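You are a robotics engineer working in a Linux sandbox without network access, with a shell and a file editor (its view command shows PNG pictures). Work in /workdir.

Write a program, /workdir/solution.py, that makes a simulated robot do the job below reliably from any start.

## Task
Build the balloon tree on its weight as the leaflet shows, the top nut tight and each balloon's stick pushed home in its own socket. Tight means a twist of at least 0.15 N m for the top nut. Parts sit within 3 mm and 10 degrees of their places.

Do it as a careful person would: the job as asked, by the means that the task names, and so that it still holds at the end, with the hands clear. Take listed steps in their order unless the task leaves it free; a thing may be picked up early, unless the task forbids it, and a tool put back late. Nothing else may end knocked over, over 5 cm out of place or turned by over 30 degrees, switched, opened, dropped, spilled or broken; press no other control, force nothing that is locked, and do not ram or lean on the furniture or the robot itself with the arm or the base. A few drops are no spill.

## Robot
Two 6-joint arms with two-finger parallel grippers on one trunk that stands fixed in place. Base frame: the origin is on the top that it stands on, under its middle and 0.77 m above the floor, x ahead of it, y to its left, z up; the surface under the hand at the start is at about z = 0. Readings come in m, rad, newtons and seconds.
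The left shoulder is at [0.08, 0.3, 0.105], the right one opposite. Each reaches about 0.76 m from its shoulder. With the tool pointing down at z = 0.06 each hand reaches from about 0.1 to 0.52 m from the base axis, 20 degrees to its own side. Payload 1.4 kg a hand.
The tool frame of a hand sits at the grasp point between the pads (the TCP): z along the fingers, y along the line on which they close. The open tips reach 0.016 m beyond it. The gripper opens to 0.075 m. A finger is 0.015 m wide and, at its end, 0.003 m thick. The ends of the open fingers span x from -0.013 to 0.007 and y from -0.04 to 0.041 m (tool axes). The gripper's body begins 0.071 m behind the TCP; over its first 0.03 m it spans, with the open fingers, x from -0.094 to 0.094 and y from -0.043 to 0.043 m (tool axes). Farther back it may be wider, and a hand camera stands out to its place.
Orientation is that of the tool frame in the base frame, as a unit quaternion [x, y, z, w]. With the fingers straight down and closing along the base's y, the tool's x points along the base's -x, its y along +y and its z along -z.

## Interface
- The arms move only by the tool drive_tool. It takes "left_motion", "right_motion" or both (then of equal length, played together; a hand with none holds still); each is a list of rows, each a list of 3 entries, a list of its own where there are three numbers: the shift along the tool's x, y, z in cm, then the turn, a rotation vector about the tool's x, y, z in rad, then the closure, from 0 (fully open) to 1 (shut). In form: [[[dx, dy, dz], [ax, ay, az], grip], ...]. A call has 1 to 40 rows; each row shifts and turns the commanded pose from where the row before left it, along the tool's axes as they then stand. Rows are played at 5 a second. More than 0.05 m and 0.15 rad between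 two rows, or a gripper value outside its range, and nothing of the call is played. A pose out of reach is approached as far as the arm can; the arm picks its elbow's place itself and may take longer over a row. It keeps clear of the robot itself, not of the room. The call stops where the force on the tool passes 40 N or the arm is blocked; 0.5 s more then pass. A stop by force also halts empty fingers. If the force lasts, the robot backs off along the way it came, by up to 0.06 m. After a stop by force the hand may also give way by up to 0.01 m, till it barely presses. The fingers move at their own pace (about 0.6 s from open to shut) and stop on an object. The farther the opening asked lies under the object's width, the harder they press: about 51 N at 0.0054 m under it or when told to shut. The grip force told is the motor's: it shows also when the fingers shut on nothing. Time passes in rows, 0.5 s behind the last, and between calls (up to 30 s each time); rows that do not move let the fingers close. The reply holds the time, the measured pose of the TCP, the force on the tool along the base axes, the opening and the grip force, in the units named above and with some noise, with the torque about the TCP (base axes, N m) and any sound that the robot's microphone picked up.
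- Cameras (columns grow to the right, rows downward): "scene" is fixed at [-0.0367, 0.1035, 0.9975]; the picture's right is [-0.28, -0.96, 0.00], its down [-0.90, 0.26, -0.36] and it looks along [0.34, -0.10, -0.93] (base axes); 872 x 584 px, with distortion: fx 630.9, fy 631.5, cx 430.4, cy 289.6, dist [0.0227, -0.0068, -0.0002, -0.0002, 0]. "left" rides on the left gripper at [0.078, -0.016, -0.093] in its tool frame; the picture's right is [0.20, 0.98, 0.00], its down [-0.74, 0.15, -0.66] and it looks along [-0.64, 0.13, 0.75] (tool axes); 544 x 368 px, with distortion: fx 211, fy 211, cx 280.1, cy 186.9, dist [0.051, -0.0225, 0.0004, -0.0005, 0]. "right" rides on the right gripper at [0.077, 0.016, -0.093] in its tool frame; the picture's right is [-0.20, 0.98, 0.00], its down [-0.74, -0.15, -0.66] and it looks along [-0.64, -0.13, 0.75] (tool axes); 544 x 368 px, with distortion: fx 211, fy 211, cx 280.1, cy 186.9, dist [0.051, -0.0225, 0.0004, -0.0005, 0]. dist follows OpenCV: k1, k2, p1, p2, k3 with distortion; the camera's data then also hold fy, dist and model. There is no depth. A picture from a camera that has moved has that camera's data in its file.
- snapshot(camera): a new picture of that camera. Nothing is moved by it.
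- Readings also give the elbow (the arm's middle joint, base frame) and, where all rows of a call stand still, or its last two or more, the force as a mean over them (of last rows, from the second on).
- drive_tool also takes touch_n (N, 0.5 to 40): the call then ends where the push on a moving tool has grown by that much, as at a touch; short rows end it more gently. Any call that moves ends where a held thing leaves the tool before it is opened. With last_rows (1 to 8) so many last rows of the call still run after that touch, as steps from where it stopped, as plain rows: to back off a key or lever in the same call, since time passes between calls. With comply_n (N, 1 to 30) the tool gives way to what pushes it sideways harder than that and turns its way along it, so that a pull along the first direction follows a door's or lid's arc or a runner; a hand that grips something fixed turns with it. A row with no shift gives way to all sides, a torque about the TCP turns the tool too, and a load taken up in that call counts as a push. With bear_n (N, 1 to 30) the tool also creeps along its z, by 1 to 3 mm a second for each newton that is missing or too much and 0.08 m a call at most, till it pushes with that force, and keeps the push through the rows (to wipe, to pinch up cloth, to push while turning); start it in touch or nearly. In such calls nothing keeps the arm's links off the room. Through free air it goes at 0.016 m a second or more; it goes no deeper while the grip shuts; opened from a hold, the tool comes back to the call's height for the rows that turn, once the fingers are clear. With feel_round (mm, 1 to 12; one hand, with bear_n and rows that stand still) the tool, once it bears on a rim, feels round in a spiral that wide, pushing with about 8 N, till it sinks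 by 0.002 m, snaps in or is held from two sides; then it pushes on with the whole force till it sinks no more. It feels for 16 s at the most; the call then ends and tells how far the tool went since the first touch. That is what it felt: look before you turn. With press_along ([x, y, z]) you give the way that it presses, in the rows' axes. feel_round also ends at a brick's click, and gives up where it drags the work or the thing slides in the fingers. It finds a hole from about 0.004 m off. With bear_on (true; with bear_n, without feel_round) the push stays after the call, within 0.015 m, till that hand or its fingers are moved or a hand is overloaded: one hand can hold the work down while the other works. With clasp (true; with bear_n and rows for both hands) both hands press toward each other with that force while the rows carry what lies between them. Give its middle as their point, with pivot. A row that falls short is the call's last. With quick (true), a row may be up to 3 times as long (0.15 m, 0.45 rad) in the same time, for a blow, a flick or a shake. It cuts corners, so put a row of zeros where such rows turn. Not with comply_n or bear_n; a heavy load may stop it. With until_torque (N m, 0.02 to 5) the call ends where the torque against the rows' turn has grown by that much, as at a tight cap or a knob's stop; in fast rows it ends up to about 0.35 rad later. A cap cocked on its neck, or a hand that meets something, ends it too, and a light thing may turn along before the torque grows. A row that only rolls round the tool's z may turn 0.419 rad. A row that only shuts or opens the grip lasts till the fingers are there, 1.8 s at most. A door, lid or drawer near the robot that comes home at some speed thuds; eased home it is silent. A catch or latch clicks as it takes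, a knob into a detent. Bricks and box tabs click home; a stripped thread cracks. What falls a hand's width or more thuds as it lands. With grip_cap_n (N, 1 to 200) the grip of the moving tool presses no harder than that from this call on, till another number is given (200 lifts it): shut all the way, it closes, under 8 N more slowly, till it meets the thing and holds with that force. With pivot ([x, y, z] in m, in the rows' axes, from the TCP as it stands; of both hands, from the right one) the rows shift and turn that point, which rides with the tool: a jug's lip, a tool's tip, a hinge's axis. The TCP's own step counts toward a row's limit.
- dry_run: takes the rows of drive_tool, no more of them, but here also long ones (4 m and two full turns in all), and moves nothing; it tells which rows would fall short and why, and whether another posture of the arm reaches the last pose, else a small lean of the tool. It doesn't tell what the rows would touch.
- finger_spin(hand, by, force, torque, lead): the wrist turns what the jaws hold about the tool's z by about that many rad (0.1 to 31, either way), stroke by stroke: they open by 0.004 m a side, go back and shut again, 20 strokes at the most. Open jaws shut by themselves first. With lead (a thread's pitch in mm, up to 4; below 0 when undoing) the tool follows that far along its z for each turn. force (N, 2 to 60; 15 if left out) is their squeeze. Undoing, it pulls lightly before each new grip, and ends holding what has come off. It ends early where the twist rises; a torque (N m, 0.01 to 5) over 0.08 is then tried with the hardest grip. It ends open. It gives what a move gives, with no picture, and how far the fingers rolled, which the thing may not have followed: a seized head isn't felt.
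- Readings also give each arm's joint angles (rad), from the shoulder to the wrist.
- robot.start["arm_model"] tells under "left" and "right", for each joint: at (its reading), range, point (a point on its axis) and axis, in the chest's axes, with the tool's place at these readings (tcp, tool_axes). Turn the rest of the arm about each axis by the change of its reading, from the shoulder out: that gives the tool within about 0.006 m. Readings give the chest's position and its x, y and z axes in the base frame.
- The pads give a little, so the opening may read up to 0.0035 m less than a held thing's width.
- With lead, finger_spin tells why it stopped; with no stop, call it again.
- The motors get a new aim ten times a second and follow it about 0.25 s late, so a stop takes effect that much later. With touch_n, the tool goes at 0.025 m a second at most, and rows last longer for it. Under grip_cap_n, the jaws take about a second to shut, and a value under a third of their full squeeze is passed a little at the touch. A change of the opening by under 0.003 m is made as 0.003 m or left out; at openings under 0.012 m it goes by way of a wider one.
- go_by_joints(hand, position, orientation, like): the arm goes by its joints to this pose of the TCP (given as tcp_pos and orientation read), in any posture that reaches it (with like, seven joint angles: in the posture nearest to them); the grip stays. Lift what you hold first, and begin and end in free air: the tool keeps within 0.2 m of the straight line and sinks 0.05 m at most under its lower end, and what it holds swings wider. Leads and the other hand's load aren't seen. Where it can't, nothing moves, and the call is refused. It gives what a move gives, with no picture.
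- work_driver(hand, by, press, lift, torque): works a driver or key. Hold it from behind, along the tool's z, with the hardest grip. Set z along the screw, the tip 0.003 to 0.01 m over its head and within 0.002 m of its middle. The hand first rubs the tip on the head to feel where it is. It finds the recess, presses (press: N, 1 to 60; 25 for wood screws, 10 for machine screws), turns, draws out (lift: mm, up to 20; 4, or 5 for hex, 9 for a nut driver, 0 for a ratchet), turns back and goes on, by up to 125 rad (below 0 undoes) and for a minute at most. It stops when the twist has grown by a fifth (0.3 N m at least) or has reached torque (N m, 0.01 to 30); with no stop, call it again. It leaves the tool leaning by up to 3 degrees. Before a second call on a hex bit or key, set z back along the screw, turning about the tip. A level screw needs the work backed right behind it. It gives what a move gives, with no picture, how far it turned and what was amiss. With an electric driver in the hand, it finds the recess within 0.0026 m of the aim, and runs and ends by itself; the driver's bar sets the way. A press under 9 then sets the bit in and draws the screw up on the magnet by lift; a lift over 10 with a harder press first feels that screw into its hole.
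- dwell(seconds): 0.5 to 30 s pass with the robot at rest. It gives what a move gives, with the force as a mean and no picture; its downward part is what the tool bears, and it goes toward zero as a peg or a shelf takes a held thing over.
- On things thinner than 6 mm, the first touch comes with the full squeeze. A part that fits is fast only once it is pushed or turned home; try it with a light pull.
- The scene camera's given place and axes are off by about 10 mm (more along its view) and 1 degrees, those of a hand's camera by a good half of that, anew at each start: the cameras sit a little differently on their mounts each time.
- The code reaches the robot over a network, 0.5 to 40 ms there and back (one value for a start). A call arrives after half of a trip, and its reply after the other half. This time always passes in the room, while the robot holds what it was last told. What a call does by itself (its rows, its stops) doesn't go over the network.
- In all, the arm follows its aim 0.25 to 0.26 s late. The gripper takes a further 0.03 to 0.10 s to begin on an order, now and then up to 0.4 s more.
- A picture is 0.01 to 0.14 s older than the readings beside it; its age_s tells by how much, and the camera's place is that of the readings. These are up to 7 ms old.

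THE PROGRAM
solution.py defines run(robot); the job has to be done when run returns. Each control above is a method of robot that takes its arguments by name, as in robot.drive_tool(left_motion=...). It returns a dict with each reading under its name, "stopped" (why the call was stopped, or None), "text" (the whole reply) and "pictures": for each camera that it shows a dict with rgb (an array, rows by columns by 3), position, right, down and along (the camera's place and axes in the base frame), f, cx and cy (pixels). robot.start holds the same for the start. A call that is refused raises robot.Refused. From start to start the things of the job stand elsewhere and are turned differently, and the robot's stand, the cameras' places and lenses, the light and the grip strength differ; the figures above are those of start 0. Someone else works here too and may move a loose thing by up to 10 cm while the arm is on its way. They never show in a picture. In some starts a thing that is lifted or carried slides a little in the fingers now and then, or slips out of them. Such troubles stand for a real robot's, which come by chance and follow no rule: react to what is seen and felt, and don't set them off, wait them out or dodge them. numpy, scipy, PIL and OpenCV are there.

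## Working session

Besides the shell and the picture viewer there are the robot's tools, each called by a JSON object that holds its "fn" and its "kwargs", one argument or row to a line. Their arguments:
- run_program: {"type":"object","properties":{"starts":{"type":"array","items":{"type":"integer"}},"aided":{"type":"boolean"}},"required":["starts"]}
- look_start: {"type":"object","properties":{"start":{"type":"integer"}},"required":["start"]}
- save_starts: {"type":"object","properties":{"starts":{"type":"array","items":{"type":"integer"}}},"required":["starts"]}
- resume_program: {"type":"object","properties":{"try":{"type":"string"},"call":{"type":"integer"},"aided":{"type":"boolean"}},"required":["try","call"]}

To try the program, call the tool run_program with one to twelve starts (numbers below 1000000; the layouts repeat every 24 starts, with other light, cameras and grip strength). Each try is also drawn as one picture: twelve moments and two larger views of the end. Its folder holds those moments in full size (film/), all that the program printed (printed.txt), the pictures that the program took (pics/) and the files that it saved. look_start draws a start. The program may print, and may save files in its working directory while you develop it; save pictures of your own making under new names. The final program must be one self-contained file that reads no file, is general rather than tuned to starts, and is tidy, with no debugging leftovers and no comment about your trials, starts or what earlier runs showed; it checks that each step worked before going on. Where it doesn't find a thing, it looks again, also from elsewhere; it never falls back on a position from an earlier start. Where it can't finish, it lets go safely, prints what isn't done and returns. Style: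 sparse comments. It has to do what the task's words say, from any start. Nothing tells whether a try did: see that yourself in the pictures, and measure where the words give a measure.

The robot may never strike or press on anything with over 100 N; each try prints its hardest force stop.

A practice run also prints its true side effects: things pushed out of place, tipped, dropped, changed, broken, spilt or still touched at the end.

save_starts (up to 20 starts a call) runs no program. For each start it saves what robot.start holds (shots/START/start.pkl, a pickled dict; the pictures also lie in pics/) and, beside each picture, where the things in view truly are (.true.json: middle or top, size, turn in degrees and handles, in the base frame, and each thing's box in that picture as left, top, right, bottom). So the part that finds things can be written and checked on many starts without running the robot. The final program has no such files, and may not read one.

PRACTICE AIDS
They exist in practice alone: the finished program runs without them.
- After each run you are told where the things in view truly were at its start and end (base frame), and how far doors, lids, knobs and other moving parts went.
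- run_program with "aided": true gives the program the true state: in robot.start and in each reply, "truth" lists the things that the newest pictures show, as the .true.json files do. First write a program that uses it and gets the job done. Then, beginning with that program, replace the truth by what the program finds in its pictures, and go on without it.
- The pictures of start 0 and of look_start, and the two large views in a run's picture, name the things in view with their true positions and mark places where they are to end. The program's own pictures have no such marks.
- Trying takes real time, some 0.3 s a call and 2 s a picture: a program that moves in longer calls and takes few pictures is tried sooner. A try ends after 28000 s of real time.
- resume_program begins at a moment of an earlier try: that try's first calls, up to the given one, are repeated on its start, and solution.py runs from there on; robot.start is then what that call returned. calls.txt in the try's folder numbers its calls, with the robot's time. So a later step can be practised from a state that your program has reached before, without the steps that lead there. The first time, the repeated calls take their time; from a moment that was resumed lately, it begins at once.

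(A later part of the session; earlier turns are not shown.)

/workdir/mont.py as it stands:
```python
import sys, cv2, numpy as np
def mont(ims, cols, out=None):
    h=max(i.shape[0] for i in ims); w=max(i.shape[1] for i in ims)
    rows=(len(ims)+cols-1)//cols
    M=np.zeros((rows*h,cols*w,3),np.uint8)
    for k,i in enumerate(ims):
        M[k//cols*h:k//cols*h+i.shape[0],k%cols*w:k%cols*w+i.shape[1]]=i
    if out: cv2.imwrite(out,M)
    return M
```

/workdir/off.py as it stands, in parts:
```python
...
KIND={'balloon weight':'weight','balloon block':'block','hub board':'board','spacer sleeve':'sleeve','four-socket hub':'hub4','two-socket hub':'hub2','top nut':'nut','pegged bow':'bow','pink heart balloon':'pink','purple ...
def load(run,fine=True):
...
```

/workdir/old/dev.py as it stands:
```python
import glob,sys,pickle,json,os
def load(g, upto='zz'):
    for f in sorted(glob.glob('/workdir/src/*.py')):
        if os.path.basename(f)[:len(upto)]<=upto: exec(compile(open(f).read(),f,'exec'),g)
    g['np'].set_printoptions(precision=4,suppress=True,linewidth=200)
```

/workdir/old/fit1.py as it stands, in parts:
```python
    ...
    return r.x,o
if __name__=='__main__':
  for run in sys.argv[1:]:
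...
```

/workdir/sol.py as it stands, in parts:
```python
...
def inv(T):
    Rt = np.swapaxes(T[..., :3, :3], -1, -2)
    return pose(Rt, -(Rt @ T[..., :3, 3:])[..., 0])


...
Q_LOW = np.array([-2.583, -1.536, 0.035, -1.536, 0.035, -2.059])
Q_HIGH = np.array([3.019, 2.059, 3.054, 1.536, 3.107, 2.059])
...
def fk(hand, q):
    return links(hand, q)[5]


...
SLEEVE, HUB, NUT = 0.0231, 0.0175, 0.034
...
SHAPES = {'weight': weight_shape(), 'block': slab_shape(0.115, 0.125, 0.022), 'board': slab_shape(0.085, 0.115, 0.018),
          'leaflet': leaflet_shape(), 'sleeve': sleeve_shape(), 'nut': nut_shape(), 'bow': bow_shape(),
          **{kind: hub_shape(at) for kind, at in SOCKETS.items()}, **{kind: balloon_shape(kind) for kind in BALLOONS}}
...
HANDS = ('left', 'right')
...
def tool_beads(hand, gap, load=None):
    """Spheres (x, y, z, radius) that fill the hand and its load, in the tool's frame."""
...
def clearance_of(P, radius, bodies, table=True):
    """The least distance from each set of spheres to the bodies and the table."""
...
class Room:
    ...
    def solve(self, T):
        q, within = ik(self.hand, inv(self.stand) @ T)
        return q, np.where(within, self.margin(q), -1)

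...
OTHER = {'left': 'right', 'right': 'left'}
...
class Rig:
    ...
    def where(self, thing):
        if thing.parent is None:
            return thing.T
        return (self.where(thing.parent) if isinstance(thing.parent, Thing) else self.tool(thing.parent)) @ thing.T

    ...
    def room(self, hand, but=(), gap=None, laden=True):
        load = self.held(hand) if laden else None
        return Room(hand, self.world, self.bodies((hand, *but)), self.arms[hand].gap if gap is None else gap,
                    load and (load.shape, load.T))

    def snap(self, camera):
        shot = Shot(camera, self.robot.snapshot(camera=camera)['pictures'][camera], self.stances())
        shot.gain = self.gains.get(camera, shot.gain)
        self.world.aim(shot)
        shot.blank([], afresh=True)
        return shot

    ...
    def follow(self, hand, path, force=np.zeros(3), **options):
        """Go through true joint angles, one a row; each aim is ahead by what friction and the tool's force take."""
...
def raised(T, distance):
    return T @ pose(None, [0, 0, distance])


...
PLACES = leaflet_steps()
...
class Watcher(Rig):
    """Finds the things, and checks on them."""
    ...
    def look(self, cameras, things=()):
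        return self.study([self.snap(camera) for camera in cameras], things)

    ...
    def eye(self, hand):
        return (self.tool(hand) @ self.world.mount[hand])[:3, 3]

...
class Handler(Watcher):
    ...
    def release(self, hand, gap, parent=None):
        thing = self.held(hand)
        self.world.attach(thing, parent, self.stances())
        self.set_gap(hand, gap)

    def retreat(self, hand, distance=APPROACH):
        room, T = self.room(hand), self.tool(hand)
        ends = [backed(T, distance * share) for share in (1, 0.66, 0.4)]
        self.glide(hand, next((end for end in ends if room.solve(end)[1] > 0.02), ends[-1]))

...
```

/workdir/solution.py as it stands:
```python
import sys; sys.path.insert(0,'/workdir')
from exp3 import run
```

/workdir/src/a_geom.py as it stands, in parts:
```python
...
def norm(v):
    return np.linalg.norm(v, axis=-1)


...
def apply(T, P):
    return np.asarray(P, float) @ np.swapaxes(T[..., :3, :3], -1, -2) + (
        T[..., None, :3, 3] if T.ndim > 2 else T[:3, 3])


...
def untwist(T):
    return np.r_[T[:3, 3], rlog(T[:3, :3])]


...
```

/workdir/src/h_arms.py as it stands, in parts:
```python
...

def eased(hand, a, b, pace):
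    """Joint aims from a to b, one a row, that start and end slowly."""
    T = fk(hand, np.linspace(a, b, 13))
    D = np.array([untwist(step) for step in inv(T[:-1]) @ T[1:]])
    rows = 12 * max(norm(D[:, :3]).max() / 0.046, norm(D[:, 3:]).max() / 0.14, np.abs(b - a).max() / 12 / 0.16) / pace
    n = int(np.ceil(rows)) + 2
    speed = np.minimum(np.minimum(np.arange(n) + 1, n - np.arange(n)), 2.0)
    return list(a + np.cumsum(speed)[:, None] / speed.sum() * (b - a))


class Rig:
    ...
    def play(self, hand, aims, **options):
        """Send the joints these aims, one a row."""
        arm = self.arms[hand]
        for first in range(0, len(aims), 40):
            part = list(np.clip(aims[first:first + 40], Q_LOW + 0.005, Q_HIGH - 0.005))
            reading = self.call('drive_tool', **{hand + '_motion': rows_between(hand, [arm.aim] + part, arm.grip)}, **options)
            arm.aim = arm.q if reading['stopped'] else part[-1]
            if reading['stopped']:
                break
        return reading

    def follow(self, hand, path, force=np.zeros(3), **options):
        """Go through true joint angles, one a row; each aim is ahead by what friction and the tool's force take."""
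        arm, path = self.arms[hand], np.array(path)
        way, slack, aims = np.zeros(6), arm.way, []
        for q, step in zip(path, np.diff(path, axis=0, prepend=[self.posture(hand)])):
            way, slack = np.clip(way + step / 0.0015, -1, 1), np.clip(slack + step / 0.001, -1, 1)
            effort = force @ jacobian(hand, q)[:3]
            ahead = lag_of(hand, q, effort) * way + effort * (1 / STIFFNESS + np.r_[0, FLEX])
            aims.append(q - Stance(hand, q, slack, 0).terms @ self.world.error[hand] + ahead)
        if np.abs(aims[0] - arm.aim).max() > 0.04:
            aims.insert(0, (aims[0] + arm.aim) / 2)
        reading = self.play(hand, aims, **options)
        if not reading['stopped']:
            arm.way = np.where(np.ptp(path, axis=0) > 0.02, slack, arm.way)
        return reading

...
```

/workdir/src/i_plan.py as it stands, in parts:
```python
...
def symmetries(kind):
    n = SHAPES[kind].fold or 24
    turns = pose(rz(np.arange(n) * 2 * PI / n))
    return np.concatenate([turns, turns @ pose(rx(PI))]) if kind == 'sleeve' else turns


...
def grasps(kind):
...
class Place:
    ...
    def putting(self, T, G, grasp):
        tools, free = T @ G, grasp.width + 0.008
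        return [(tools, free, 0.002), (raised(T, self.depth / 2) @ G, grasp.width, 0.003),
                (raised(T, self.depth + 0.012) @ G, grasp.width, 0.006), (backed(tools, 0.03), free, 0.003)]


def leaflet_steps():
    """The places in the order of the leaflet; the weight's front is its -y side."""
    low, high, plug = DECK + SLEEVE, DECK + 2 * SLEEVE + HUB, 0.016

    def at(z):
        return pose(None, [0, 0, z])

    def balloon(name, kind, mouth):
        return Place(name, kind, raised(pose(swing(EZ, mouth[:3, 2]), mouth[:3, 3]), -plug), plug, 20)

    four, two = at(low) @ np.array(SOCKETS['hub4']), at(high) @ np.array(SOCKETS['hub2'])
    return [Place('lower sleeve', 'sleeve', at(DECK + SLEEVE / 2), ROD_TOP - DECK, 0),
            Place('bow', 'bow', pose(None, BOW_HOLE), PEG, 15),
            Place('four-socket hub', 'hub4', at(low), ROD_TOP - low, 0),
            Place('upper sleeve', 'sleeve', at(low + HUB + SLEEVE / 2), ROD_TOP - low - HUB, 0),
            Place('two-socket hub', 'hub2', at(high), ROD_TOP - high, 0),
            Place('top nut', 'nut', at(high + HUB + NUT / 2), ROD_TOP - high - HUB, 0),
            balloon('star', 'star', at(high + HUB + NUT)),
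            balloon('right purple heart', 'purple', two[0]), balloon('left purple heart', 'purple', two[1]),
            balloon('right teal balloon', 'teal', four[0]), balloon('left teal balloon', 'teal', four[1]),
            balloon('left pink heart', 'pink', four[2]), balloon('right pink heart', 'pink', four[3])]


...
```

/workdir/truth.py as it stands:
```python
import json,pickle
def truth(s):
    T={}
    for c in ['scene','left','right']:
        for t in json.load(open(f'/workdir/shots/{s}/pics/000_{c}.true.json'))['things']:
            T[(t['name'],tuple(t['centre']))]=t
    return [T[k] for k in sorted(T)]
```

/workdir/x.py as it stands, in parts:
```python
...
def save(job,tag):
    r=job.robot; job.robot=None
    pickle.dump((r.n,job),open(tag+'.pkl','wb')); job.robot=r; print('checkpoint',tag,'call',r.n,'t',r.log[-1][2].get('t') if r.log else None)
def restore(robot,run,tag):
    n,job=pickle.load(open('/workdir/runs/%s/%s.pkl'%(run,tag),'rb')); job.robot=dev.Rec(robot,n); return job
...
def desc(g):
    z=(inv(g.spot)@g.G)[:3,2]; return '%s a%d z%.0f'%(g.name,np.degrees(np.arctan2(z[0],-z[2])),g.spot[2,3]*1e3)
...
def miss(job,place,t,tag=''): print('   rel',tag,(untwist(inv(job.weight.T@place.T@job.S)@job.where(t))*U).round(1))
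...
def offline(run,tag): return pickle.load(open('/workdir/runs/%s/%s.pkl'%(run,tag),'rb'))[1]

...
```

{"fn": "resume_program", "kwargs": {
  "try": "029_start21",
  "call": 496,
  "aided": true
}}

```text
start 21: the program ran to its end; ended at 786 s after 33 calls; force stops 0; side effects: wj balloon6 is still touched; picture: runs/030_start21/film.png
truly, at the start (base frame, m): balloon weight middle [0.306, 0.058, 0.064], turned -51.0 degrees; pegged bow middle [0.23, -0.213, 0.025], turned -90.0 degrees; spacer sleeve middle [0.282, -0.089, 0.03], turned -60.0 degrees; four-socket hub middle [0.38, -0.131, 0.032], turned -90.0 degrees; spacer sleeve middle [0.45, -0.157, 0.012], turned -151.0 degrees; two-socket hub middle [0.356, -0.242, 0.03], turned 74.0 degrees; pink heart balloon middle [0.272, 0.355, 0.073], turned -85.0 degrees; pink heart balloon middle [0.342, 0.216, 0.073], turned -74.0 degrees; teal round balloon middle [0.196, 0.32, 0.076], turned -89.0 degrees; teal round balloon middle [0.413, 0.248, 0.076], turned -89.0 degrees; purple heart balloon middle [0.197, 0.214, 0.073], turned -89.0 degrees; purple heart balloon middle [0.341, 0.32, 0.073], turned -67.0 degrees; gold star balloon middle [0.414, 0.358, 0.07], turned -89.0 degrees; top nut middle [0.257, -0.301, 0.013], turned -63.0 degrees; balloon block middle [0.307, 0.285, 0.011], turned -89.0 degrees; hub board middle [0.305, -0.168, 0.009], turned -90.0 degrees
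truly, at the end (base frame, m): balloon weight middle [0.232, 0.021, 0.064], turned -88.0 degrees; pegged bow middle [0.183, 0.019, 0.042], turned 2.0 degrees; spacer sleeve middle [0.232, 0.022, 0.046], turned 177.0 degrees; four-socket hub middle [0.231, 0.021, 0.072], turned 0.0 degrees; spacer sleeve middle [0.231, 0.021, 0.087], turned -60.0 degrees; two-socket hub middle [0.232, 0.021, 0.111], turned 87.0 degrees; pink heart balloon middle [0.272, 0.355, 0.073], turned -85.0 degrees; pink heart balloon middle [0.342, 0.216, 0.073], turned -74.0 degrees; teal round balloon middle [0.196, 0.32, 0.076], turned -89.0 degrees; teal round balloon middle [0.413, 0.248, 0.076], turned -89.0 degrees; purple heart balloon middle [0.197, 0.214, 0.073], turned -89.0 degrees; purple heart balloon middle [0.341, 0.32, 0.073], turned -67.0 degrees; gold star balloon middle [0.232, 0.019, 0.198], turned 92.0 degrees; top nut middle [0.232, 0.021, 0.134], turned 47.0 degrees; hub board middle [0.305, -0.168, 0.009], turned -90.0 degrees; balloon block middle [0.307, 0.285, 0.011], turned -89.0 degrees
F0 #498 rel[ 0.3  0.5  2.3 -0.2  0.3  0. ] F[ 3.5 -2.8  4.6] M[0.1 0.  0. ] [[0.231, 0.022, 0.201]]
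F0 #500 rel[ 1.   0.6 -0.8 -0.  -0.1  0. ] F[ 2.9 -2.4  5.1] M[0.2 0.  0.1] [[0.231, 0.021, 0.198]]
F2 #502 rel[ 0.8  0.2 -1.3  0.2 -0.2 -0. ] F[ 3.  -1.4  7.3] M[0.1 0.2 0.1] [[0.231, 0.022, 0.198]]
F4 #504 rel[ 0.3  0.1 -2.   0.1 -0.1  0. ] F[-0.3 -0.9  8.8] M[0.2 0.1 0. ] [[0.231, 0.022, 0.198]]
F6 #506 rel[ 0.6 -0.2 -2.7  0.1 -0.2 -0.1] F[ 0.2  0.5 10.5] M[0.2 0.2 0.1] [[0.231, 0.021, 0.198]]
F8 #508 rel[ 0.4 -0.9 -3.  -0.  -0.2 -0.1] F[ 1.3  1.4 12.8] M[ 0.2  0.2 -0. ] [[0.231, 0.021, 0.198]]
F10 #510 rel[-0.1 -1.1 -5.  -0.2 -0.  -0. ] F[ 0.4  1.4 13.7] M[ 0.1  0.2 -0. ] [[0.231, 0.021, 0.198]]
F13 #512 rel[-0.9 -2.3 -7.9 -0.5  0.2 -0. ] F[-0.6  1.  18.4] M[0.2 0.2 0.1] [[0.231, 0.022, 0.198]]
F16 #514 rel[ -1.8  -3.7 -10.7  -0.5   0.1  -0.1] F[-0.2  0.3 20.2] M[0.1 0.3 0. ] [[0.23, 0.022, 0.198]]
F20 #516 rel[ -0.7  -4.6 -11.9  -0.8  -0.1  -0.1] F[-2.   0.3 24.6] M[0.2 0.3 0.1] [[0.23, 0.021, 0.198]]
F24 #518 rel[ -0.2  -5.5 -13.   -1.   -0.1  -0.1] F[-1.3  3.7 30.1] M[ 0.2  0.3 -0. ] [[0.231, 0.02, 0.198]]
F28 #520 rel[  0.8  -6.2 -13.9  -1.2  -0.4  -0.1] F[-2.2 -0.2 35.9] M[0.1 0.4 0.1] [[0.231, 0.02, 0.198]]
F20 #522 rel[  2.2  -4.2 -12.4  -0.8  -0.7  -0. ] F[-3.2  0.2 26.6] M[0.1 0.4 0.1] [[0.231, 0.02, 0.198]]
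F10 #524 rel[ 4.6 -0.5 -7.8 -0.1 -1.4 -0.1] F[-1.6 -0.3 16.9] M[0.2 0.3 0.1] [[0.231, 0.02, 0.198]]
F0 #526 rel[ 6.8  1.9 -1.8  0.7 -1.6 -0.5] F[1.5 2.2 4.8] M[ 0.1  0.2 -0. ] [[0.232, 0.019, 0.198]]
   rel  [ 4.2  0.2 -0.9 -0.2  0.4 -0.1]
checkpoint pushed call 529 t None
```

```bash
cd /workdir && cat > exp3.py <<'E'
from x import *
@guarded
def run(robot,box):
    job=box["job"]=restore(robot,'029_start21','in'); w=job.weight
    place=PLACES[6]; t=[t for t in job.world.things if t.kind=='star'][0]; h=t.parent
    Watcher.study=sys.modules['x']._study
    def tz(): return [x['centre'] for x in job.robot.truth if KIND.get(x['name']) in('star','weight')]
    P=w.T@place.T@job.S
    def go(ds,F,tag):
        q=job.room(h).solve(np.array([raised(P,d)@inv(t.T) for d in ds]))[0]
        r=job.follow(h,q,force=-F*P[:3,2]); job.snap(OTHER[h]); a=job.arms[h]
        print('%s F%d #%d rel%s F%s'%(tag,F,job.robot.n,(untwist(inv(P)@job.where(t))*U).round(1),a.force.round(1)),tz())
    for F in (0,4,8,12,18,25):
        go((.005,.003,.001,-.001),0,'down')
        if F: go((-.0012,-.0014),F/2,'half'); go((-.0016,-.002),F,'push'); go((-.002,-.002),0,'off')
        go((0,.002,.004,.006),0,'pull')
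        if tz()[-1][2]<.2 and tz()[0][2]<.2: break
    go((.008,.01,.012),0,'more')
    save(job,'pulled')
E
```

```text
(no output)
```

{"fn": "resume_program", "kwargs": {
  "try": "029_start21",
  "call": 496,
  "aided": true
}}

```text
start 21: the program ran to its end; ended at 788 s after 31 calls; force stops 0; side effects: wj balloon6 is still touched; picture: runs/031_start21/film.png
truly, at the start (base frame, m): balloon weight middle [0.306, 0.058, 0.064], turned -51.0 degrees; pegged bow middle [0.23, -0.213, 0.025], turned -90.0 degrees; spacer sleeve middle [0.282, -0.089, 0.03], turned -60.0 degrees; four-socket hub middle [0.38, -0.131, 0.032], turned -90.0 degrees; spacer sleeve middle [0.45, -0.157, 0.012], turned -151.0 degrees; two-socket hub middle [0.356, -0.242, 0.03], turned 74.0 degrees; pink heart balloon middle [0.272, 0.355, 0.073], turned -85.0 degrees; pink heart balloon middle [0.342, 0.216, 0.073], turned -74.0 degrees; teal round balloon middle [0.196, 0.32, 0.076], turned -89.0 degrees; teal round balloon middle [0.413, 0.248, 0.076], turned -89.0 degrees; purple heart balloon middle [0.197, 0.214, 0.073], turned -89.0 degrees; purple heart balloon middle [0.341, 0.32, 0.073], turned -67.0 degrees; gold star balloon middle [0.414, 0.358, 0.07], turned -89.0 degrees; top nut middle [0.257, -0.301, 0.013], turned -63.0 degrees; balloon block middle [0.307, 0.285, 0.011], turned -89.0 degrees; hub board middle [0.305, -0.168, 0.009], turned -90.0 degrees
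truly, at the end (base frame, m): balloon weight middle [0.231, 0.021, 0.064], turned -88.0 degrees; pegged bow middle [0.183, 0.019, 0.042], turned 2.0 degrees; spacer sleeve middle [0.232, 0.022, 0.046], turned 177.0 degrees; four-socket hub middle [0.231, 0.021, 0.072], turned 0.0 degrees; spacer sleeve middle [0.231, 0.021, 0.087], turned -60.0 degrees; two-socket hub middle [0.231, 0.021, 0.111], turned 87.0 degrees; pink heart balloon middle [0.272, 0.355, 0.073], turned -85.0 degrees; pink heart balloon middle [0.342, 0.216, 0.073], turned -74.0 degrees; teal round balloon middle [0.196, 0.32, 0.076], turned -89.0 degrees; teal round balloon middle [0.413, 0.248, 0.076], turned -89.0 degrees; purple heart balloon middle [0.197, 0.214, 0.073], turned -89.0 degrees; purple heart balloon middle [0.341, 0.32, 0.073], turned -67.0 degrees; gold star balloon middle [0.232, 0.022, 0.198], turned 93.0 degrees; top nut middle [0.231, 0.021, 0.134], turned 46.0 degrees; hub board middle [0.305, -0.168, 0.009], turned -90.0 degrees; balloon block middle [0.307, 0.285, 0.011], turned -89.0 degrees
down F0 #498 rel[ 0.8  0.7 -0.8 -0.2 -0.   0.2] F[ 2.4 -3.1  5. ] [[0.231, 0.021, 0.064], [0.232, 0.021, 0.198]]
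pull F0 #500 rel[ 0.5  0.3  4.3  0.1 -0.1 -0.2] F[-4.2  0.5 -5.9] [[0.231, 0.021, 0.064], [0.231, 0.022, 0.204]]
down F0 #502 rel[ 0.7  0.5 -0.9 -0.1 -0.1  0.5] F[ 4.  -0.4  5.3] [[0.231, 0.021, 0.064], [0.232, 0.022, 0.198]]
half F2 #504 rel[ 0.4  0.7 -1.4  0.1 -0.2  0. ] F[-2.5 -0.7  0.3] [[0.231, 0.021, 0.064], [0.232, 0.022, 0.198]]
push F4 #506 rel[ 0.3 -0.2 -1.7 -0.  -0.1 -0. ] F[1.6 2.2 6.4] [[0.231, 0.021, 0.064], [0.232, 0.022, 0.198]]
off F0 #508 rel[ 0.8  0.3 -1.   0.1 -0.2 -0.1] F[-1.4  1.  -2.1] [[0.231, 0.021, 0.064], [0.232, 0.022, 0.198]]
pull F0 #510 rel[ 0.6 -0.1  3.7  0.1 -0.3 -0. ] F[-3.7  2.4 -6.2] [[0.231, 0.021, 0.064], [0.231, 0.022, 0.203]]
down F0 #512 rel[ 0.8  0.4 -0.9  0.3 -0.2  0. ] F[ 4.9 -0.8  5.6] [[0.231, 0.021, 0.064], [0.232, 0.022, 0.198]]
half F4 #514 rel[ 0.2  0.2 -1.8  0.1 -0.1  0.1] F[-1.7 -0.9  3.8] [[0.231, 0.021, 0.064], [0.232, 0.022, 0.198]]
push F8 #516 rel[-0.1 -0.5 -2.5 -0.1  0.   0.1] F[-1.9  1.1 10.4] [[0.231, 0.021, 0.064], [0.232, 0.022, 0.198]]
off F0 #518 rel[ 0.7  0.6 -1.1  0.2 -0.2 -0. ] F[-3.2  1.7 -4.5] [[0.231, 0.021, 0.064], [0.232, 0.022, 0.198]]
pull F0 #520 rel[ 0.4  0.2  4.5  0.1 -0.1 -0. ] F[-3.7  1.3 -5.6] [[0.231, 0.021, 0.064], [0.231, 0.022, 0.204]]
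down F0 #522 rel[ 0.8  0.3 -0.9  0.2 -0.2 -0. ] F[ 4.3 -2.3  5.4] [[0.231, 0.021, 0.064], [0.232, 0.022, 0.198]]
half F6 #524 rel[-0.1  0.1 -2.2  0.  -0.   0. ] F[-2.5  0.4  4.9] [[0.231, 0.021, 0.064], [0.232, 0.022, 0.198]]
push F12 #526 rel[-1.5 -2.4 -4.3 -0.6  0.5 -0. ] F[ 0.4  0.7 15.2] [[0.231, 0.021, 0.064], [0.232, 0.022, 0.198]]
    r=getattr(s.robot,name)(**kw)
           ~~~~~~~~~~~~^^
Refused: row 1 steps farther than a row can; nothing moved

checkpoint crash call 527 t None
```

```bash
cd /workdir && python - <<'E'
p='src/h_arms.py'; s=open(p).read()
s=s.replace('''        arm = self.arms[hand]
        for first in range(0, len(aims), 40):
            part = list(np.clip(aims[first:first + 40], Q_LOW + 0.005, Q_HIGH - 0.005))
''','''        arm = self.arms[hand]
        aims = in_rows(hand, arm.aim, np.clip(aims, Q_LOW + 0.005, Q_HIGH - 0.005))
        for first in range(0, len(aims), 40):
            part = aims[first:first + 40]
''')
s=s.replace('''        if np.abs(aims[0] - arm.aim).max() > 0.04:
            aims.insert(0, (aims[0] + arm.aim) / 2)
''','')
s=s.replace('''def eased(''','''def in_rows(hand, start, aims):
    """The aims, with more put between those that are too far apart for a row."""
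    out = [start]
    for aim in aims:
        step = untwist(inv(fk(hand, out[-1])) @ fk(hand, aim))
        n = 1.2 * max(norm(step[:3]) / 0.049, norm(step[3:]) / 0.148)
        out += list(np.linspace(out[-1], aim, int(n) + 2)[1:]) if n > 1.2 else [aim]
    return out[1:]


def eased(''')
open(p,'w').write(s)
E
cat > exp3.py <<'E'
from x import *
@guarded
def run(robot,box):
    job=box["job"]=restore(robot,'030_start21','pushed'); w=job.weight
    place=PLACES[6]; t=[t for t in job.world.things if t.kind=='star'][0]; h=t.parent
    Watcher.study=sys.modules['x']._study
    def tz(): return [x['centre'] for x in job.robot.truth if KIND.get(x['name']) in('star','weight')]
    P=w.T@place.T@job.S
    def go(ds,F,tag):
        q=job.room(h).solve(np.array([raised(P,d)@inv(t.T) for d in ds]))[0]
        r=job.follow(h,q,force=-F*P[:3,2]); job.snap(OTHER[h]); a=job.arms[h]
        print('%s F%d #%d rel%s F%s'%(tag,F,job.robot.n,(untwist(inv(P)@job.where(t))*U).round(1),a.force.round(1)),tz())
    go((0,.002,.004,.006),0,'pull')
    go((.008,.01,.012),0,'more')
    go((.008,.004,0,-.001),0,'back')
    job.release(h,.045,w); job.retreat(h); job.look(HANDS,[t]); print(tz()); miss(job,place,t)
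    save(job,'star')
E
```

```text
(no output)
```

{"fn": "resume_program", "kwargs": {
  "try": "030_start21",
  "call": 529,
  "aided": true
}}

```text
start 21: the program ran to its end; ended at 793 s after 10 calls; force stops 0; side effects: none; picture: runs/032_start21/film.png
truly, at the start (base frame, m): balloon weight middle [0.306, 0.058, 0.064], turned -51.0 degrees; pegged bow middle [0.23, -0.213, 0.025], turned -90.0 degrees; spacer sleeve middle [0.282, -0.089, 0.03], turned -60.0 degrees; four-socket hub middle [0.38, -0.131, 0.032], turned -90.0 degrees; spacer sleeve middle [0.45, -0.157, 0.012], turned -151.0 degrees; two-socket hub middle [0.356, -0.242, 0.03], turned 74.0 degrees; pink heart balloon middle [0.272, 0.355, 0.073], turned -85.0 degrees; pink heart balloon middle [0.342, 0.216, 0.073], turned -74.0 degrees; teal round balloon middle [0.196, 0.32, 0.076], turned -89.0 degrees; teal round balloon middle [0.413, 0.248, 0.076], turned -89.0 degrees; purple heart balloon middle [0.197, 0.214, 0.073], turned -89.0 degrees; purple heart balloon middle [0.341, 0.32, 0.073], turned -67.0 degrees; gold star balloon middle [0.414, 0.358, 0.07], turned -89.0 degrees; top nut middle [0.257, -0.301, 0.013], turned -63.0 degrees; balloon block middle [0.307, 0.285, 0.011], turned -89.0 degrees; hub board middle [0.305, -0.168, 0.009], turned -90.0 degrees
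truly, at the end (base frame, m): balloon weight middle [0.232, 0.021, 0.064], turned -88.0 degrees; pegged bow middle [0.183, 0.019, 0.042], turned 2.0 degrees; spacer sleeve middle [0.232, 0.022, 0.046], turned 177.0 degrees; four-socket hub middle [0.231, 0.021, 0.072], turned 0.0 degrees; spacer sleeve middle [0.231, 0.021, 0.087], turned -60.0 degrees; two-socket hub middle [0.232, 0.021, 0.111], turned 87.0 degrees; pink heart balloon middle [0.272, 0.355, 0.073], turned -85.0 degrees; pink heart balloon middle [0.342, 0.216, 0.073], turned -74.0 degrees; teal round balloon middle [0.196, 0.32, 0.076], turned -89.0 degrees; teal round balloon middle [0.413, 0.248, 0.076], turned -89.0 degrees; purple heart balloon middle [0.197, 0.214, 0.073], turned -89.0 degrees; purple heart balloon middle [0.341, 0.32, 0.073], turned -67.0 degrees; gold star balloon middle [0.233, 0.021, 0.198], turned 93.0 degrees; top nut middle [0.232, 0.021, 0.134], turned 47.0 degrees; hub board middle [0.305, -0.168, 0.009], turned -90.0 degrees; balloon block middle [0.307, 0.285, 0.011], turned -89.0 degrees
pull F0 #531 rel[ 3.3  0.5  2.9 -0.1 -0.3 -0.7] F[-2.6 -1.9 -4.9] [[0.232, 0.021, 0.064], [0.231, 0.02, 0.202]]
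more F0 #533 rel[ 2.6  0.2  9.8 -0.2 -0.3 -0.3] F[-3.1 -0.9 -6.5] [[0.232, 0.021, 0.064], [0.232, 0.021, 0.209]]
back F0 #535 rel[ 1.4 -0.1 -0.7  0.2 -0.3 -0.4] F[ 3.3 -2.1  4.6] [[0.232, 0.021, 0.064], [0.231, 0.022, 0.198]]
[[0.232, 0.021, 0.064], [0.233, 0.021, 0.198]]
   rel  [ 1.8  0.1 -0.8  0.1 -0.6 -0.1]
checkpoint star call 539 t None
```

```bash
cd /workdir && python - <<'E'
from truth import truth
for t in truth(21): print(t)
E
cat dim.json | head -50; ls v | head -80
```

```text
{'name': 'balloon block', 'centre': [0.307, 0.285, 0.011], 'size': [0.23, 0.25, 0.022], 'yaw': -89.0, 'tilt': 0, 'foot_top_z': [0.0, 0.022]}
{'name': 'balloon weight', 'centre': [0.306, 0.058, 0.064], 'size': [0.13, 0.14, 0.128], 'yaw': -51.0, 'tilt': 0, 'foot_top_z': [0.0, 0.128]}
{'name': 'four-socket hub', 'centre': [0.38, -0.131, 0.032], 'size': [0.057, 0.057, 0.027], 'yaw': -90.0, 'tilt': 0, 'foot_top_z': [0.018, 0.045], 'box': [446, 11, 561, 114]}
{'name': 'gold star balloon', 'centre': [0.414, 0.358, 0.07], 'size': [0.075, 0.032, 0.131], 'yaw': -89.0, 'tilt': 0, 'foot_top_z': [0.004, 0.135]}
{'name': 'hub board', 'centre': [0.305, -0.168, 0.009], 'size': [0.17, 0.23, 0.018], 'yaw': -90.0, 'tilt': 0, 'foot_top_z': [0.0, 0.018], 'box': [308, -14, 570, 140]}
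{'name': 'pegged bow', 'centre': [0.23, -0.213, 0.025], 'size': [0.04, 0.038, 0.039], 'yaw': -90.0, 'tilt': 0, 'foot_top_z': [0.005, 0.044]}
{'name': 'pink heart balloon', 'centre': [0.272, 0.355, 0.073], 'size': [0.079, 0.032, 0.138], 'yaw': -85.0, 'tilt': 2, 'foot_top_z': [0.003, 0.144]}
{'name': 'pink heart balloon', 'centre': [0.342, 0.216, 0.073], 'size': [0.079, 0.032, 0.138], 'yaw': -74.0, 'tilt': 2, 'foot_top_z': [0.002, 0.144]}
{'name': 'purple heart balloon', 'centre': [0.197, 0.214, 0.073], 'size': [0.079, 0.032, 0.138], 'yaw': -89.0, 'tilt': 2, 'foot_top_z': [0.003, 0.144]}
{'name': 'purple heart balloon', 'centre': [0.341, 0.32, 0.073], 'size': [0.079, 0.032, 0.138], 'yaw': -67.0, 'tilt': 2, 'foot_top_z': [0.003, 0.144]}
{'name': 'spacer sleeve', 'centre': [0.282, -0.089, 0.03], 'size': [0.022, 0.022, 0.023], 'yaw': -60.0, 'tilt': 0, 'foot_top_z': [0.018, 0.041]}
{'name': 'spacer sleeve', 'centre': [0.45, -0.157, 0.012], 'size': [0.022, 0.022, 0.023], 'yaw': -151.0, 'tilt': 0, 'foot_top_z': [0.0, 0.023], 'box': [402, 134, 438, 165]}
{'name': 'teal round balloon', 'centre': [0.196, 0.32, 0.076], 'size': [0.077, 0.032, 0.145], 'yaw': -89.0, 'tilt': 3, 'foot_top_z': [0.003, 0.15]}
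{'name': 'teal round balloon', 'centre': [0.413, 0.248, 0.076], 'size': [0.077, 0.032, 0.145], 'yaw': -89.0, 'tilt': 2, 'foot_top_z': [0.003, 0.15]}
{'name': 'top nut', 'centre': [0.257, -0.301, 0.013], 'size': [0.026, 0.026, 0.034], 'yaw': -63.0, 'tilt': 90, 'foot_top_z': [-0.005, 0.031]}
{'name': 'two-socket hub', 'centre': [0.356, -0.242, 0.03], 'size': [0.075, 0.028, 0.026], 'yaw': 74.0, 'tilt': 2, 'foot_top_z': [0.016, 0.045], 'box': [282, 36, 389, 85]}
{"wz": 35, "rib0": 43.796, "rib1": 56.518, "holey": 48.139, "wx": 65, "wy": 70, "rod": 4.9, "rodz": 116, "stud": 4, "studz": 127.6, "hole": 3.569, "sr": 11, "sb": 7.5, "sh": 23.1, "hr": 14, "hh": 17.5, "hb": 5.13, "kr": 7.136, "kb": 3.287, "lowt": 50, "lowr": 31.75, "lowz": 21.6, "lowa": 45, "stt": 50, "str": 31.75, "stz": 21.6, "sta": 45, "twot": 32, "twor": 31.423, "twoz": 20.791, "klen": 21, "stick": 3, "stickl": 52.5, "cup": 8, "cup0": 61, "cup1": 70, "hc": 105.03, "rc": 104.747, "rr": 40.285, "rh": 39.606, "sc": 92.886, "sr0": 41.716, "sr1": 25.778, "hx1": 13, "hz1": 80, "hx2": 36.582, "hz2": 103.368, "hx3": 39.86, "hz3": 112.312, "hx4": 40.87, "hz4": 124.161, "hx5": 33.201, "hz5": 133.023, "hx6": 21.298, "hz6": 138.5, "hx7": 7.147, "hz7": 133.992, "hz8": 122.222, "hz0": 69, "ftz": 14.826, "xp0": 5.976, "yp0": 2.976, "xm0": -4.236, "xp1": 6.8, "yp1": 2.762, "xm1": -7.636, "xp2": 6.8, "yp2": 4.789, "xm2": -20.06, "xp3": 6.8, "yp3": 10.465, "xm3": -32.903, "xp4": 6.8, "yp4": 20.967, "xm4": -49.793}a.png
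b.png
c.png
```

```bash
cd /workdir; for d in runs/00*; do echo $d $(ls $d/pics | grep -c png) $(head -c 150 $d/solution.py | tr '\n' ' '); done; ls old pics | head -50
```

```text
runs/003_start3 3
runs/004_start0 5 import numpy as np, time, os, sys from scipy.spatial.transform import Rotation as Ro np.set_printoptions(precision=4,suppress=True,linewidth=200) def
runs/005_start13 11 import sys; sys.path.insert(0,'/workdir') from exp0 import NOTES.md __pycache__ armarm.pkl armarm2.pkl cams.pkl colours.pkl dev.py dim.json exp0.py exp1.py exp2.py exp3.py exp4.py mont.py off.py old pics runs shots sol.py solution.py src start0 t13.py t15.py t20.py t21.py t22.py t23.py t24.py t25.py t26.py t27.py t28.py t29.py t30.py t31.py t32.py t33.py t34.py truth.py v vw.py x.py def run(robot): b=Bot(robot); h='right' rng=np.random.default_rng(0) q0=ik(h,
runs/006_start13 76 import sys; sys.path.insert(0,'/workdir') from exp0 import NOTES.md __pycache__ armarm.pkl armarm2.pkl cams.pkl colours.pkl dev.py dim.json exp0.py exp1.py exp2.py exp3.py exp4.py mont.py off.py old pics runs shots sol.py solution.py src start0 t13.py t15.py t20.py t21.py t22.py t23.py t24.py t25.py t26.py t27.py t28.py t29.py t30.py t31.py t32.py t33.py t34.py truth.py v vw.py x.py def run(robot): b=Bot(robot) rng=np.random.default_rng(int(abs(robot.start['pictu
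runs/006_start18 76 import sys; sys.path.insert(0,'/workdir') from exp0 import NOTES.md __pycache__ armarm.pkl armarm2.pkl cams.pkl colours.pkl dev.py dim.json exp0.py exp1.py exp2.py exp3.py exp4.py mont.py off.py old pics runs shots sol.py solution.py src start0 t13.py t15.py t20.py t21.py t22.py t23.py t24.py t25.py t26.py t27.py t28.py t29.py t30.py t31.py t32.py t33.py t34.py truth.py v vw.py x.py def run(robot): b=Bot(robot) rng=np.random.default_rng(int(abs(robot.start['pictu
runs/006_start6 76 import sys; sys.path.insert(0,'/workdir') from exp0 import NOTES.md __pycache__ armarm.pkl armarm2.pkl cams.pkl colours.pkl dev.py dim.json exp0.py exp1.py exp2.py exp3.py exp4.py mont.py off.py old pics runs shots sol.py solution.py src start0 t13.py t15.py t20.py t21.py t22.py t23.py t24.py t25.py t26.py t27.py t28.py t29.py t30.py t31.py t32.py t33.py t34.py truth.py v vw.py x.py def run(robot): b=Bot(robot) rng=np.random.default_rng(int(abs(robot.start['pictu
runs/007_start23 82 import sys; sys.path.insert(0,'/workdir') from exp0 import NOTES.md __pycache__ armarm.pkl armarm2.pkl cams.pkl colours.pkl dev.py dim.json exp0.py exp1.py exp2.py exp3.py exp4.py mont.py off.py old pics runs shots sol.py solution.py src start0 t13.py t15.py t20.py t21.py t22.py t23.py t24.py t25.py t26.py t27.py t28.py t29.py t30.py t31.py t32.py t33.py t34.py truth.py v vw.py x.py def run(robot): b=Bot(robot) rng=np.random.default_rng(int(abs(robot.start['pictu
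runs/007_start5 80 import sys; sys.path.insert(0,'/workdir') from exp0 import NOTES.md __pycache__ armarm.pkl armarm2.pkl cams.pkl colours.pkl dev.py dim.json exp0.py exp1.py exp2.py exp3.py exp4.py mont.py off.py old pics runs shots sol.py solution.py src start0 t13.py t15.py t20.py t21.py t22.py t23.py t24.py t25.py t26.py t27.py t28.py t29.py t30.py t31.py t32.py t33.py t34.py truth.py v vw.py x.py def run(robot): b=Bot(robot) rng=np.random.default_rng(int(abs(robot.start['pictu
runs/007_start8 77 import sys; sys.path.insert(0,'/workdir') from exp0 import NOTES.md __pycache__ armarm.pkl armarm2.pkl cams.pkl colours.pkl dev.py dim.json exp0.py exp1.py exp2.py exp3.py exp4.py mont.py off.py old pics runs shots sol.py solution.py src start0 t13.py t15.py t20.py t21.py t22.py t23.py t24.py t25.py t26.py t27.py t28.py t29.py t30.py t31.py t32.py t33.py t34.py truth.py v vw.py x.py def run(robot): b=Bot(robot) rng=np.random.default_rng(int(abs(robot.start['pictu
runs/007_start9 83 import sys; sys.path.insert(0,'/workdir') from exp0 import NOTES.md __pycache__ armarm.pkl armarm2.pkl cams.pkl colours.pkl dev.py dim.json exp0.py exp1.py exp2.py exp3.py exp4.py mont.py off.py old pics runs shots sol.py solution.py src start0 t13.py t15.py t20.py t21.py t22.py t23.py t24.py t25.py t26.py t27.py t28.py t29.py t30.py t31.py t32.py t33.py t34.py truth.py v vw.py x.py def run(robot): b=Bot(robot) rng=np.random.default_rng(int(abs(robot.start['pictu
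runs/008_start23 52 import sys; sys.path.insert(0,'/workdir') from exp0 import NOTES.md __pycache__ armarm.pkl armarm2.pkl cams.pkl colours.pkl dev.py dim.json exp0.py exp1.py exp2.py exp3.py exp4.py mont.py off.py old pics runs shots sol.py solution.py src start0 t13.py t15.py t20.py t21.py t22.py t23.py t24.py t25.py t26.py t27.py t28.py t29.py t30.py t31.py t32.py t33.py t34.py truth.py v vw.py x.py def run(robot): b=Bot(robot) rng=np.random.default_rng(int(abs(robot.start['pictu
runs/008_start5 51 import sys; sys.path.insert(0,'/workdir') from exp0 import NOTES.md __pycache__ armarm.pkl armarm2.pkl cams.pkl colours.pkl dev.py dim.json exp0.py exp1.py exp2.py exp3.py exp4.py mont.py off.py old pics runs shots sol.py solution.py src start0 t13.py t15.py t20.py t21.py t22.py t23.py t24.py t25.py t26.py t27.py t28.py t29.py t30.py t31.py t32.py t33.py t34.py truth.py v vw.py x.py def run(robot): b=Bot(robot) rng=np.random.default_rng(int(abs(robot.start['pictu
runs/008_start8 57 import sys; sys.path.insert(0,'/workdir') from exp0 import NOTES.md __pycache__ armarm.pkl armarm2.pkl cams.pkl colours.pkl dev.py dim.json exp0.py exp1.py exp2.py exp3.py exp4.py mont.py off.py old pics runs shots sol.py solution.py src start0 t13.py t15.py t20.py t21.py t22.py t23.py t24.py t25.py t26.py t27.py t28.py t29.py t30.py t31.py t32.py t33.py t34.py truth.py v vw.py x.py def run(robot): b=Bot(robot) rng=np.random.default_rng(int(abs(robot.start['pictu
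runs/009_start2 59 import sys; sys.path.insert(0,'/workdir') from exp0 import NOTES.md __pycache__ armarm.pkl armarm2.pkl cams.pkl colours.pkl dev.py dim.json exp0.py exp1.py exp2.py exp3.py exp4.py mont.py off.py old pics runs shots sol.py solution.py src start0 t13.py t15.py t20.py t21.py t22.py t23.py t24.py t25.py t26.py t27.py t28.py t29.py t30.py t31.py t32.py t33.py t34.py truth.py v vw.py x.py def run(robot): b=Bot(robot) try: body(robot,b) finally: b.save() def body(ro
runs/009_start3 63 import sys; sys.path.insert(0,'/workdir') from exp0 import NOTES.md __pycache__ armarm.pkl armarm2.pkl cams.pkl colours.pkl dev.py dim.json exp0.py exp1.py exp2.py exp3.py exp4.py mont.py off.py old pics runs shots sol.py solution.py src start0 t13.py t15.py t20.py t21.py t22.py t23.py t24.py t25.py t26.py t27.py t28.py t29.py t30.py t31.py t32.py t33.py t34.py truth.py v vw.py x.py def run(robot): b=Bot(robot) try: body(robot,b) finally: b.save() def body(ro
runs/009_start4 54 import sys; sys.path.insert(0,'/workdir') from exp0 import NOTES.md __pycache__ armarm.pkl armarm2.pkl cams.pkl colours.pkl dev.py dim.json exp0.py exp1.py exp2.py exp3.py exp4.py mont.py off.py old pics runs shots sol.py solution.py src start0 t13.py t15.py t20.py t21.py t22.py t23.py t24.py t25.py t26.py t27.py t28.py t29.py t30.py t31.py t32.py t33.py t34.py truth.py v vw.py x.py def run(robot): b=Bot(robot) try: body(robot,b) finally: b.save() def body(ro
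old:
crop.py
dev.py
fing.py
fit1.py
kin0.py
off_old.py
sfm.py
t1.py
t10.py
t11.py
t12.py
t14.py
t2.py
t3.py
t4.py
t5.py
t6.py
t7.py
t8.py
t9.py

pics:head: cannot open 'runs/003_start3/solution.py' for reading: No such file or directory
```

```bash
cd /workdir && python - <<'E'
import glob,json,numpy as np,cv2
out=[]
for f in glob.glob('runs/00[4-9]*/pics/*t.json'):
    d=json.load(open(f)); p=np.array(d['position']); a=np.array(d['along'])
    if a[0]>.7 and p[0]>.4: out.append((p[0],f,p.round(2),a.round(2)))
out.sort(key=lambda o:-o[0])
for o in out[:14]: print(o[1:])
from mont import mont
mont([cv2.imread(o[1].replace('.json','.png'))[::-1,::-1].copy() for o in out[:6]],3,'v/a.png')
E
```

```text
('runs/005_start13/pics/050_right.json', array([ 0.43, -0.2 ,  0.27]), array([ 0.99, -0.12, -0.01]))
('runs/005_start13/pics/048_right.json', array([ 0.42, -0.05,  0.28]), array([ 0.97, -0.23, -0.05]))
('runs/005_start13/pics/046_right.json', array([ 0.41, -0.13,  0.24]), array([ 0.99,  0.07, -0.07]))
('runs/005_start13/pics/043_right.json', array([ 0.41, -0.2 ,  0.19]), array([ 0.95,  0.  , -0.32]))
```

View /workdir/v/a.png

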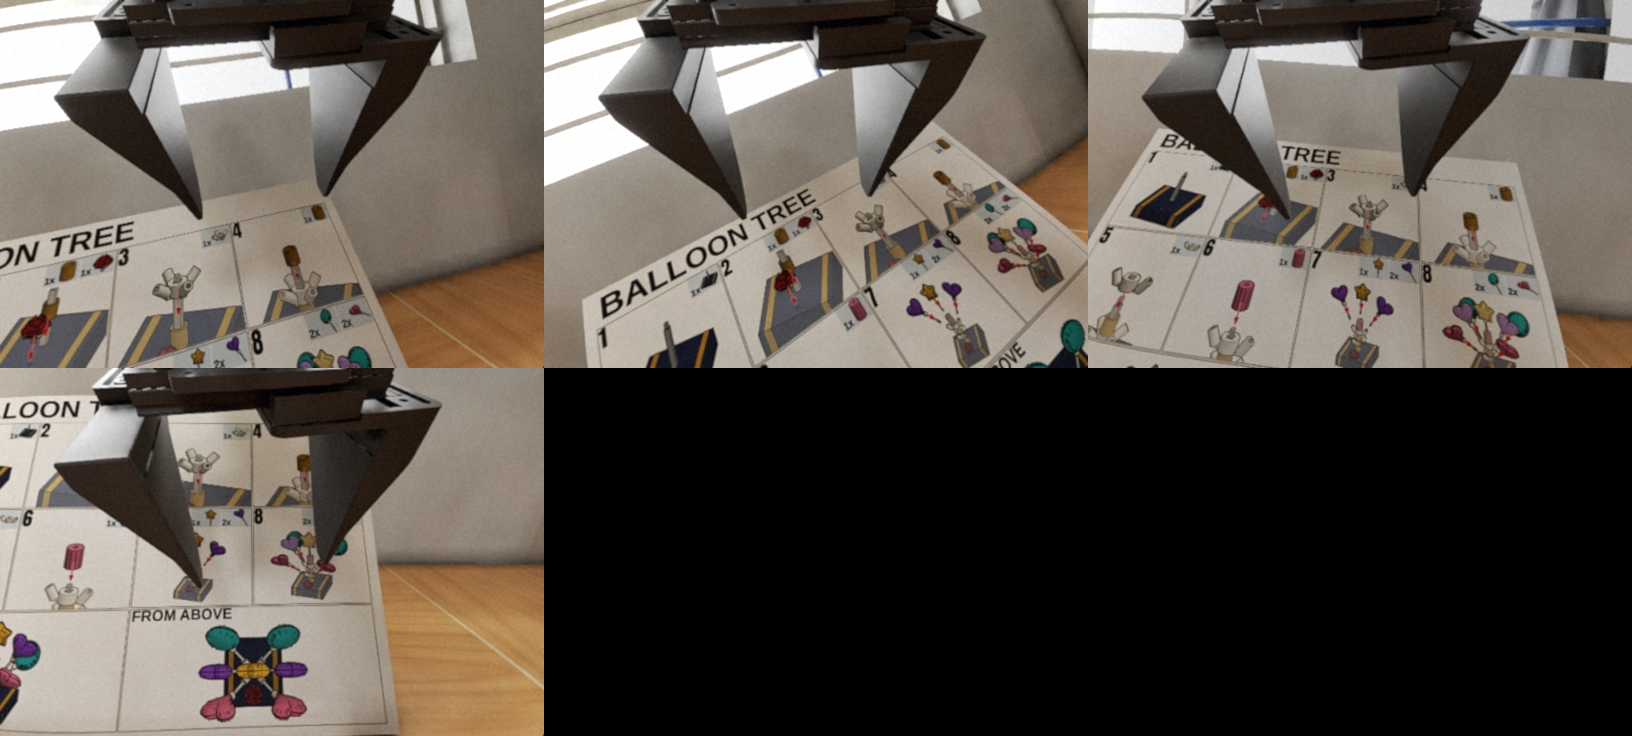

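```bash
cd /workdir && cat > t35.py <<'E'
import dev,pickle,glob; from sol import *
for f in sorted(glob.glob('runs/00[6-9]*/data.pkl')):
    D=pickle.load(open(f,'rb')); last={}
    for s in D['shots']:
        for t in s['truth'] or []:
            k=t['name']; c=np.array(t['centre']); L=last.setdefault(k,[])
            if k in('balloon weight','top nut','pegged bow','four-socket hub','two-socket hub','gold star balloon'):
                if L and norm(L[-1][1]-c)>.01: print(f[5:16],k,'t %.0f-%.0f'%(L[-1][0],s['state']['t']),L[-1][1],'->',c,L[-1][2],t['yaw'],s['tag'],'tcp',s['state']['left_tcp_pos'],s['state']['right_tcp_pos'])
                L.append((s['state']['t'],c,t['yaw']))
E
python t35.py | cut -c1-260
```

```text
007_start8/ balloon weight t 36-44 [0.247 0.006 0.064] -> [0.176 0.007 0.064] -15.0 -15.0 balloon weight tcp [0.3642, 0.3307, 0.2721] [0.2035, 0.0323, 0.1385]
007_start9/ balloon weight t 11-13 [ 0.278 -0.084  0.064] -> [ 0.376 -0.096  0.064] -9.0 -8.0 cal tcp [0.365, 0.3307, 0.2733] [0.2668, -0.0754, 0.2611]
009_start2/ balloon weight t 211-240 [0.252 0.028 0.064] -> [0.334 0.042 0.064] -9.0 -7.0  tcp [0.3605, 0.3307, 0.3297] [0.3666, -0.3286, 0.2615]
009_start3/ balloon weight t 249-278 [0.371 0.    0.064] -> [ 0.454 -0.003  0.064] -166.0 -170.0  tcp [0.3601, 0.3311, 0.3305] [0.368, -0.3276, 0.2712]
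009_start4/ top nut t 58-65 [ 0.284 -0.272  0.021] -> [ 0.303 -0.393  0.013] -87.0 69.0 four-socket hub tcp [0.3572, 0.3314, 0.2699] [0.3648, -0.1311, 0.0857]
009_start4/ balloon weight t 212-242 [0.329 0.049 0.064] -> [0.418 0.062 0.064] -13.0 -7.0  tcp [0.3606, 0.3333, 0.3306] [0.3692, -0.3303, 0.2701]
```

```bash
cd /workdir && python - <<'E'
p='src/i_plan.py'; s=open(p).read()
s=s.replace("DECK + 2 * SLEEVE + HUB, 0.016","DECK + 2 * SLEEVE + HUB, 0.018")
open(p,'w').write(s)
E
cat > t36.py <<'E'
from x import *
from itertools import permutations
job=offline('032_start21','star')
def fits(place,others):
    bodies=[(SHAPES['weight'],np.eye(4))]+[(SHAPES[p.kind],p.T) for p in others]
    gs=grasps(place.kind); S=symmetries(place.kind); S=S[::max(1,len(S)//12)]; out=[]
    for width in {g.width for g in gs}:
        group=[g for g in gs if g.width==width]
        T,G=np.repeat(place.T@S,len(group),0),np.tile([g.G for g in group],(len(S),1,1))
        st=place.putting(T,G,group[0]); spare=np.full(len(T),.01)
        for Ts,gap,need in st:
            B=tool_beads('left',gap); B=np.vstack([B,B[-5:]*[1,-1,1,1]]); spare=np.minimum(spare,clearance_of(apply(Ts,B[:,:3]),B[:,3],bodies)-need)
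        out+=[(group[k%len(group)],np.array([s[0][k] for s in st]),spare[k]) for k in np.flatnonzero(spare>0)]
    return out
if __name__=='__main__':
  for k,place in enumerate(PLACES):
    pre=PLACES[:k] if k<6 else PLACES[:6] if k<9 else PLACES[:9]
    full=[p for p in (PLACES[:k] if k<6 else PLACES[:9] if k<9 else PLACES) if p is not place]
    for name,o in (('first',pre),('last',full)):
        f=fits(place,o); print(place.name,name,len(f),sorted({int(desc(g).split()[1][1:]) for g,_,_ in f if g.name=='body'}) if k>5 else '')
        if k<6: break
E
python t36.py
```

```text
lower sleeve first 24 
bow first 14 
four-socket hub first 132 
upper sleeve first 67 
two-socket hub first 146 
top nut first 702 
star first 274 [-95, -84, -72, -59, -47, -35, -24, -11, 0, 11, 24, 36, 48, 59, 72, 84, 96, 108]
star last 136 [-35, -24, -11, 0, 11, 24, 36, 48]
right purple heart first 291 [-84, -72, -59, -47, -35, -24, -11, 0, 11, 24, 36, 48, 59, 72, 84, 96, 108]
right purple heart last 253 [-84, -72, -59, -47, -35, -24, -11, 0, 11, 24, 36, 48, 59, 72, 84, 96, 108]
left purple heart first 291 [-84, -72, -59, -47, -35, -24, -11, 0, 11, 24, 36, 48, 59, 72, 84, 96, 108]
left purple heart last 253 [-84, -72, -59, -47, -35, -24, -11, 0, 11, 24, 36, 48, 59, 72, 84, 96, 108]
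right teal balloon first 62 [-72, -59, -47, -35, -24, -11, 0, 11, 24, 36, 48, 59, 72, 84]
right teal balloon last 29 [-59, -47, -35, -24, -11, 0, 11, 24, 36, 48, 59]
left teal balloon first 61 [-59, -47, -35, -24, -11, 0, 11, 24, 36, 48, 59, 72, 84]
left teal balloon last 29 [-59, -47, -35, -24, -11, 0, 11, 24, 36, 48, 59]
left pink heart first 75 [-72, -59, -47, -35, -24, -11, 0, 11, 24, 36, 48, 59, 72, 84]
left pink heart last 33 [-59, -47, -35, -24, -11, 0, 11, 24, 36, 48, 59]
right pink heart first 75 [-72, -59, -47, -35, -24, -11, 0, 11, 24, 36, 48, 59, 72, 84]
right pink heart last 33 [-59, -47, -35, -24, -11, 0, 11, 24, 36, 48, 59]
```

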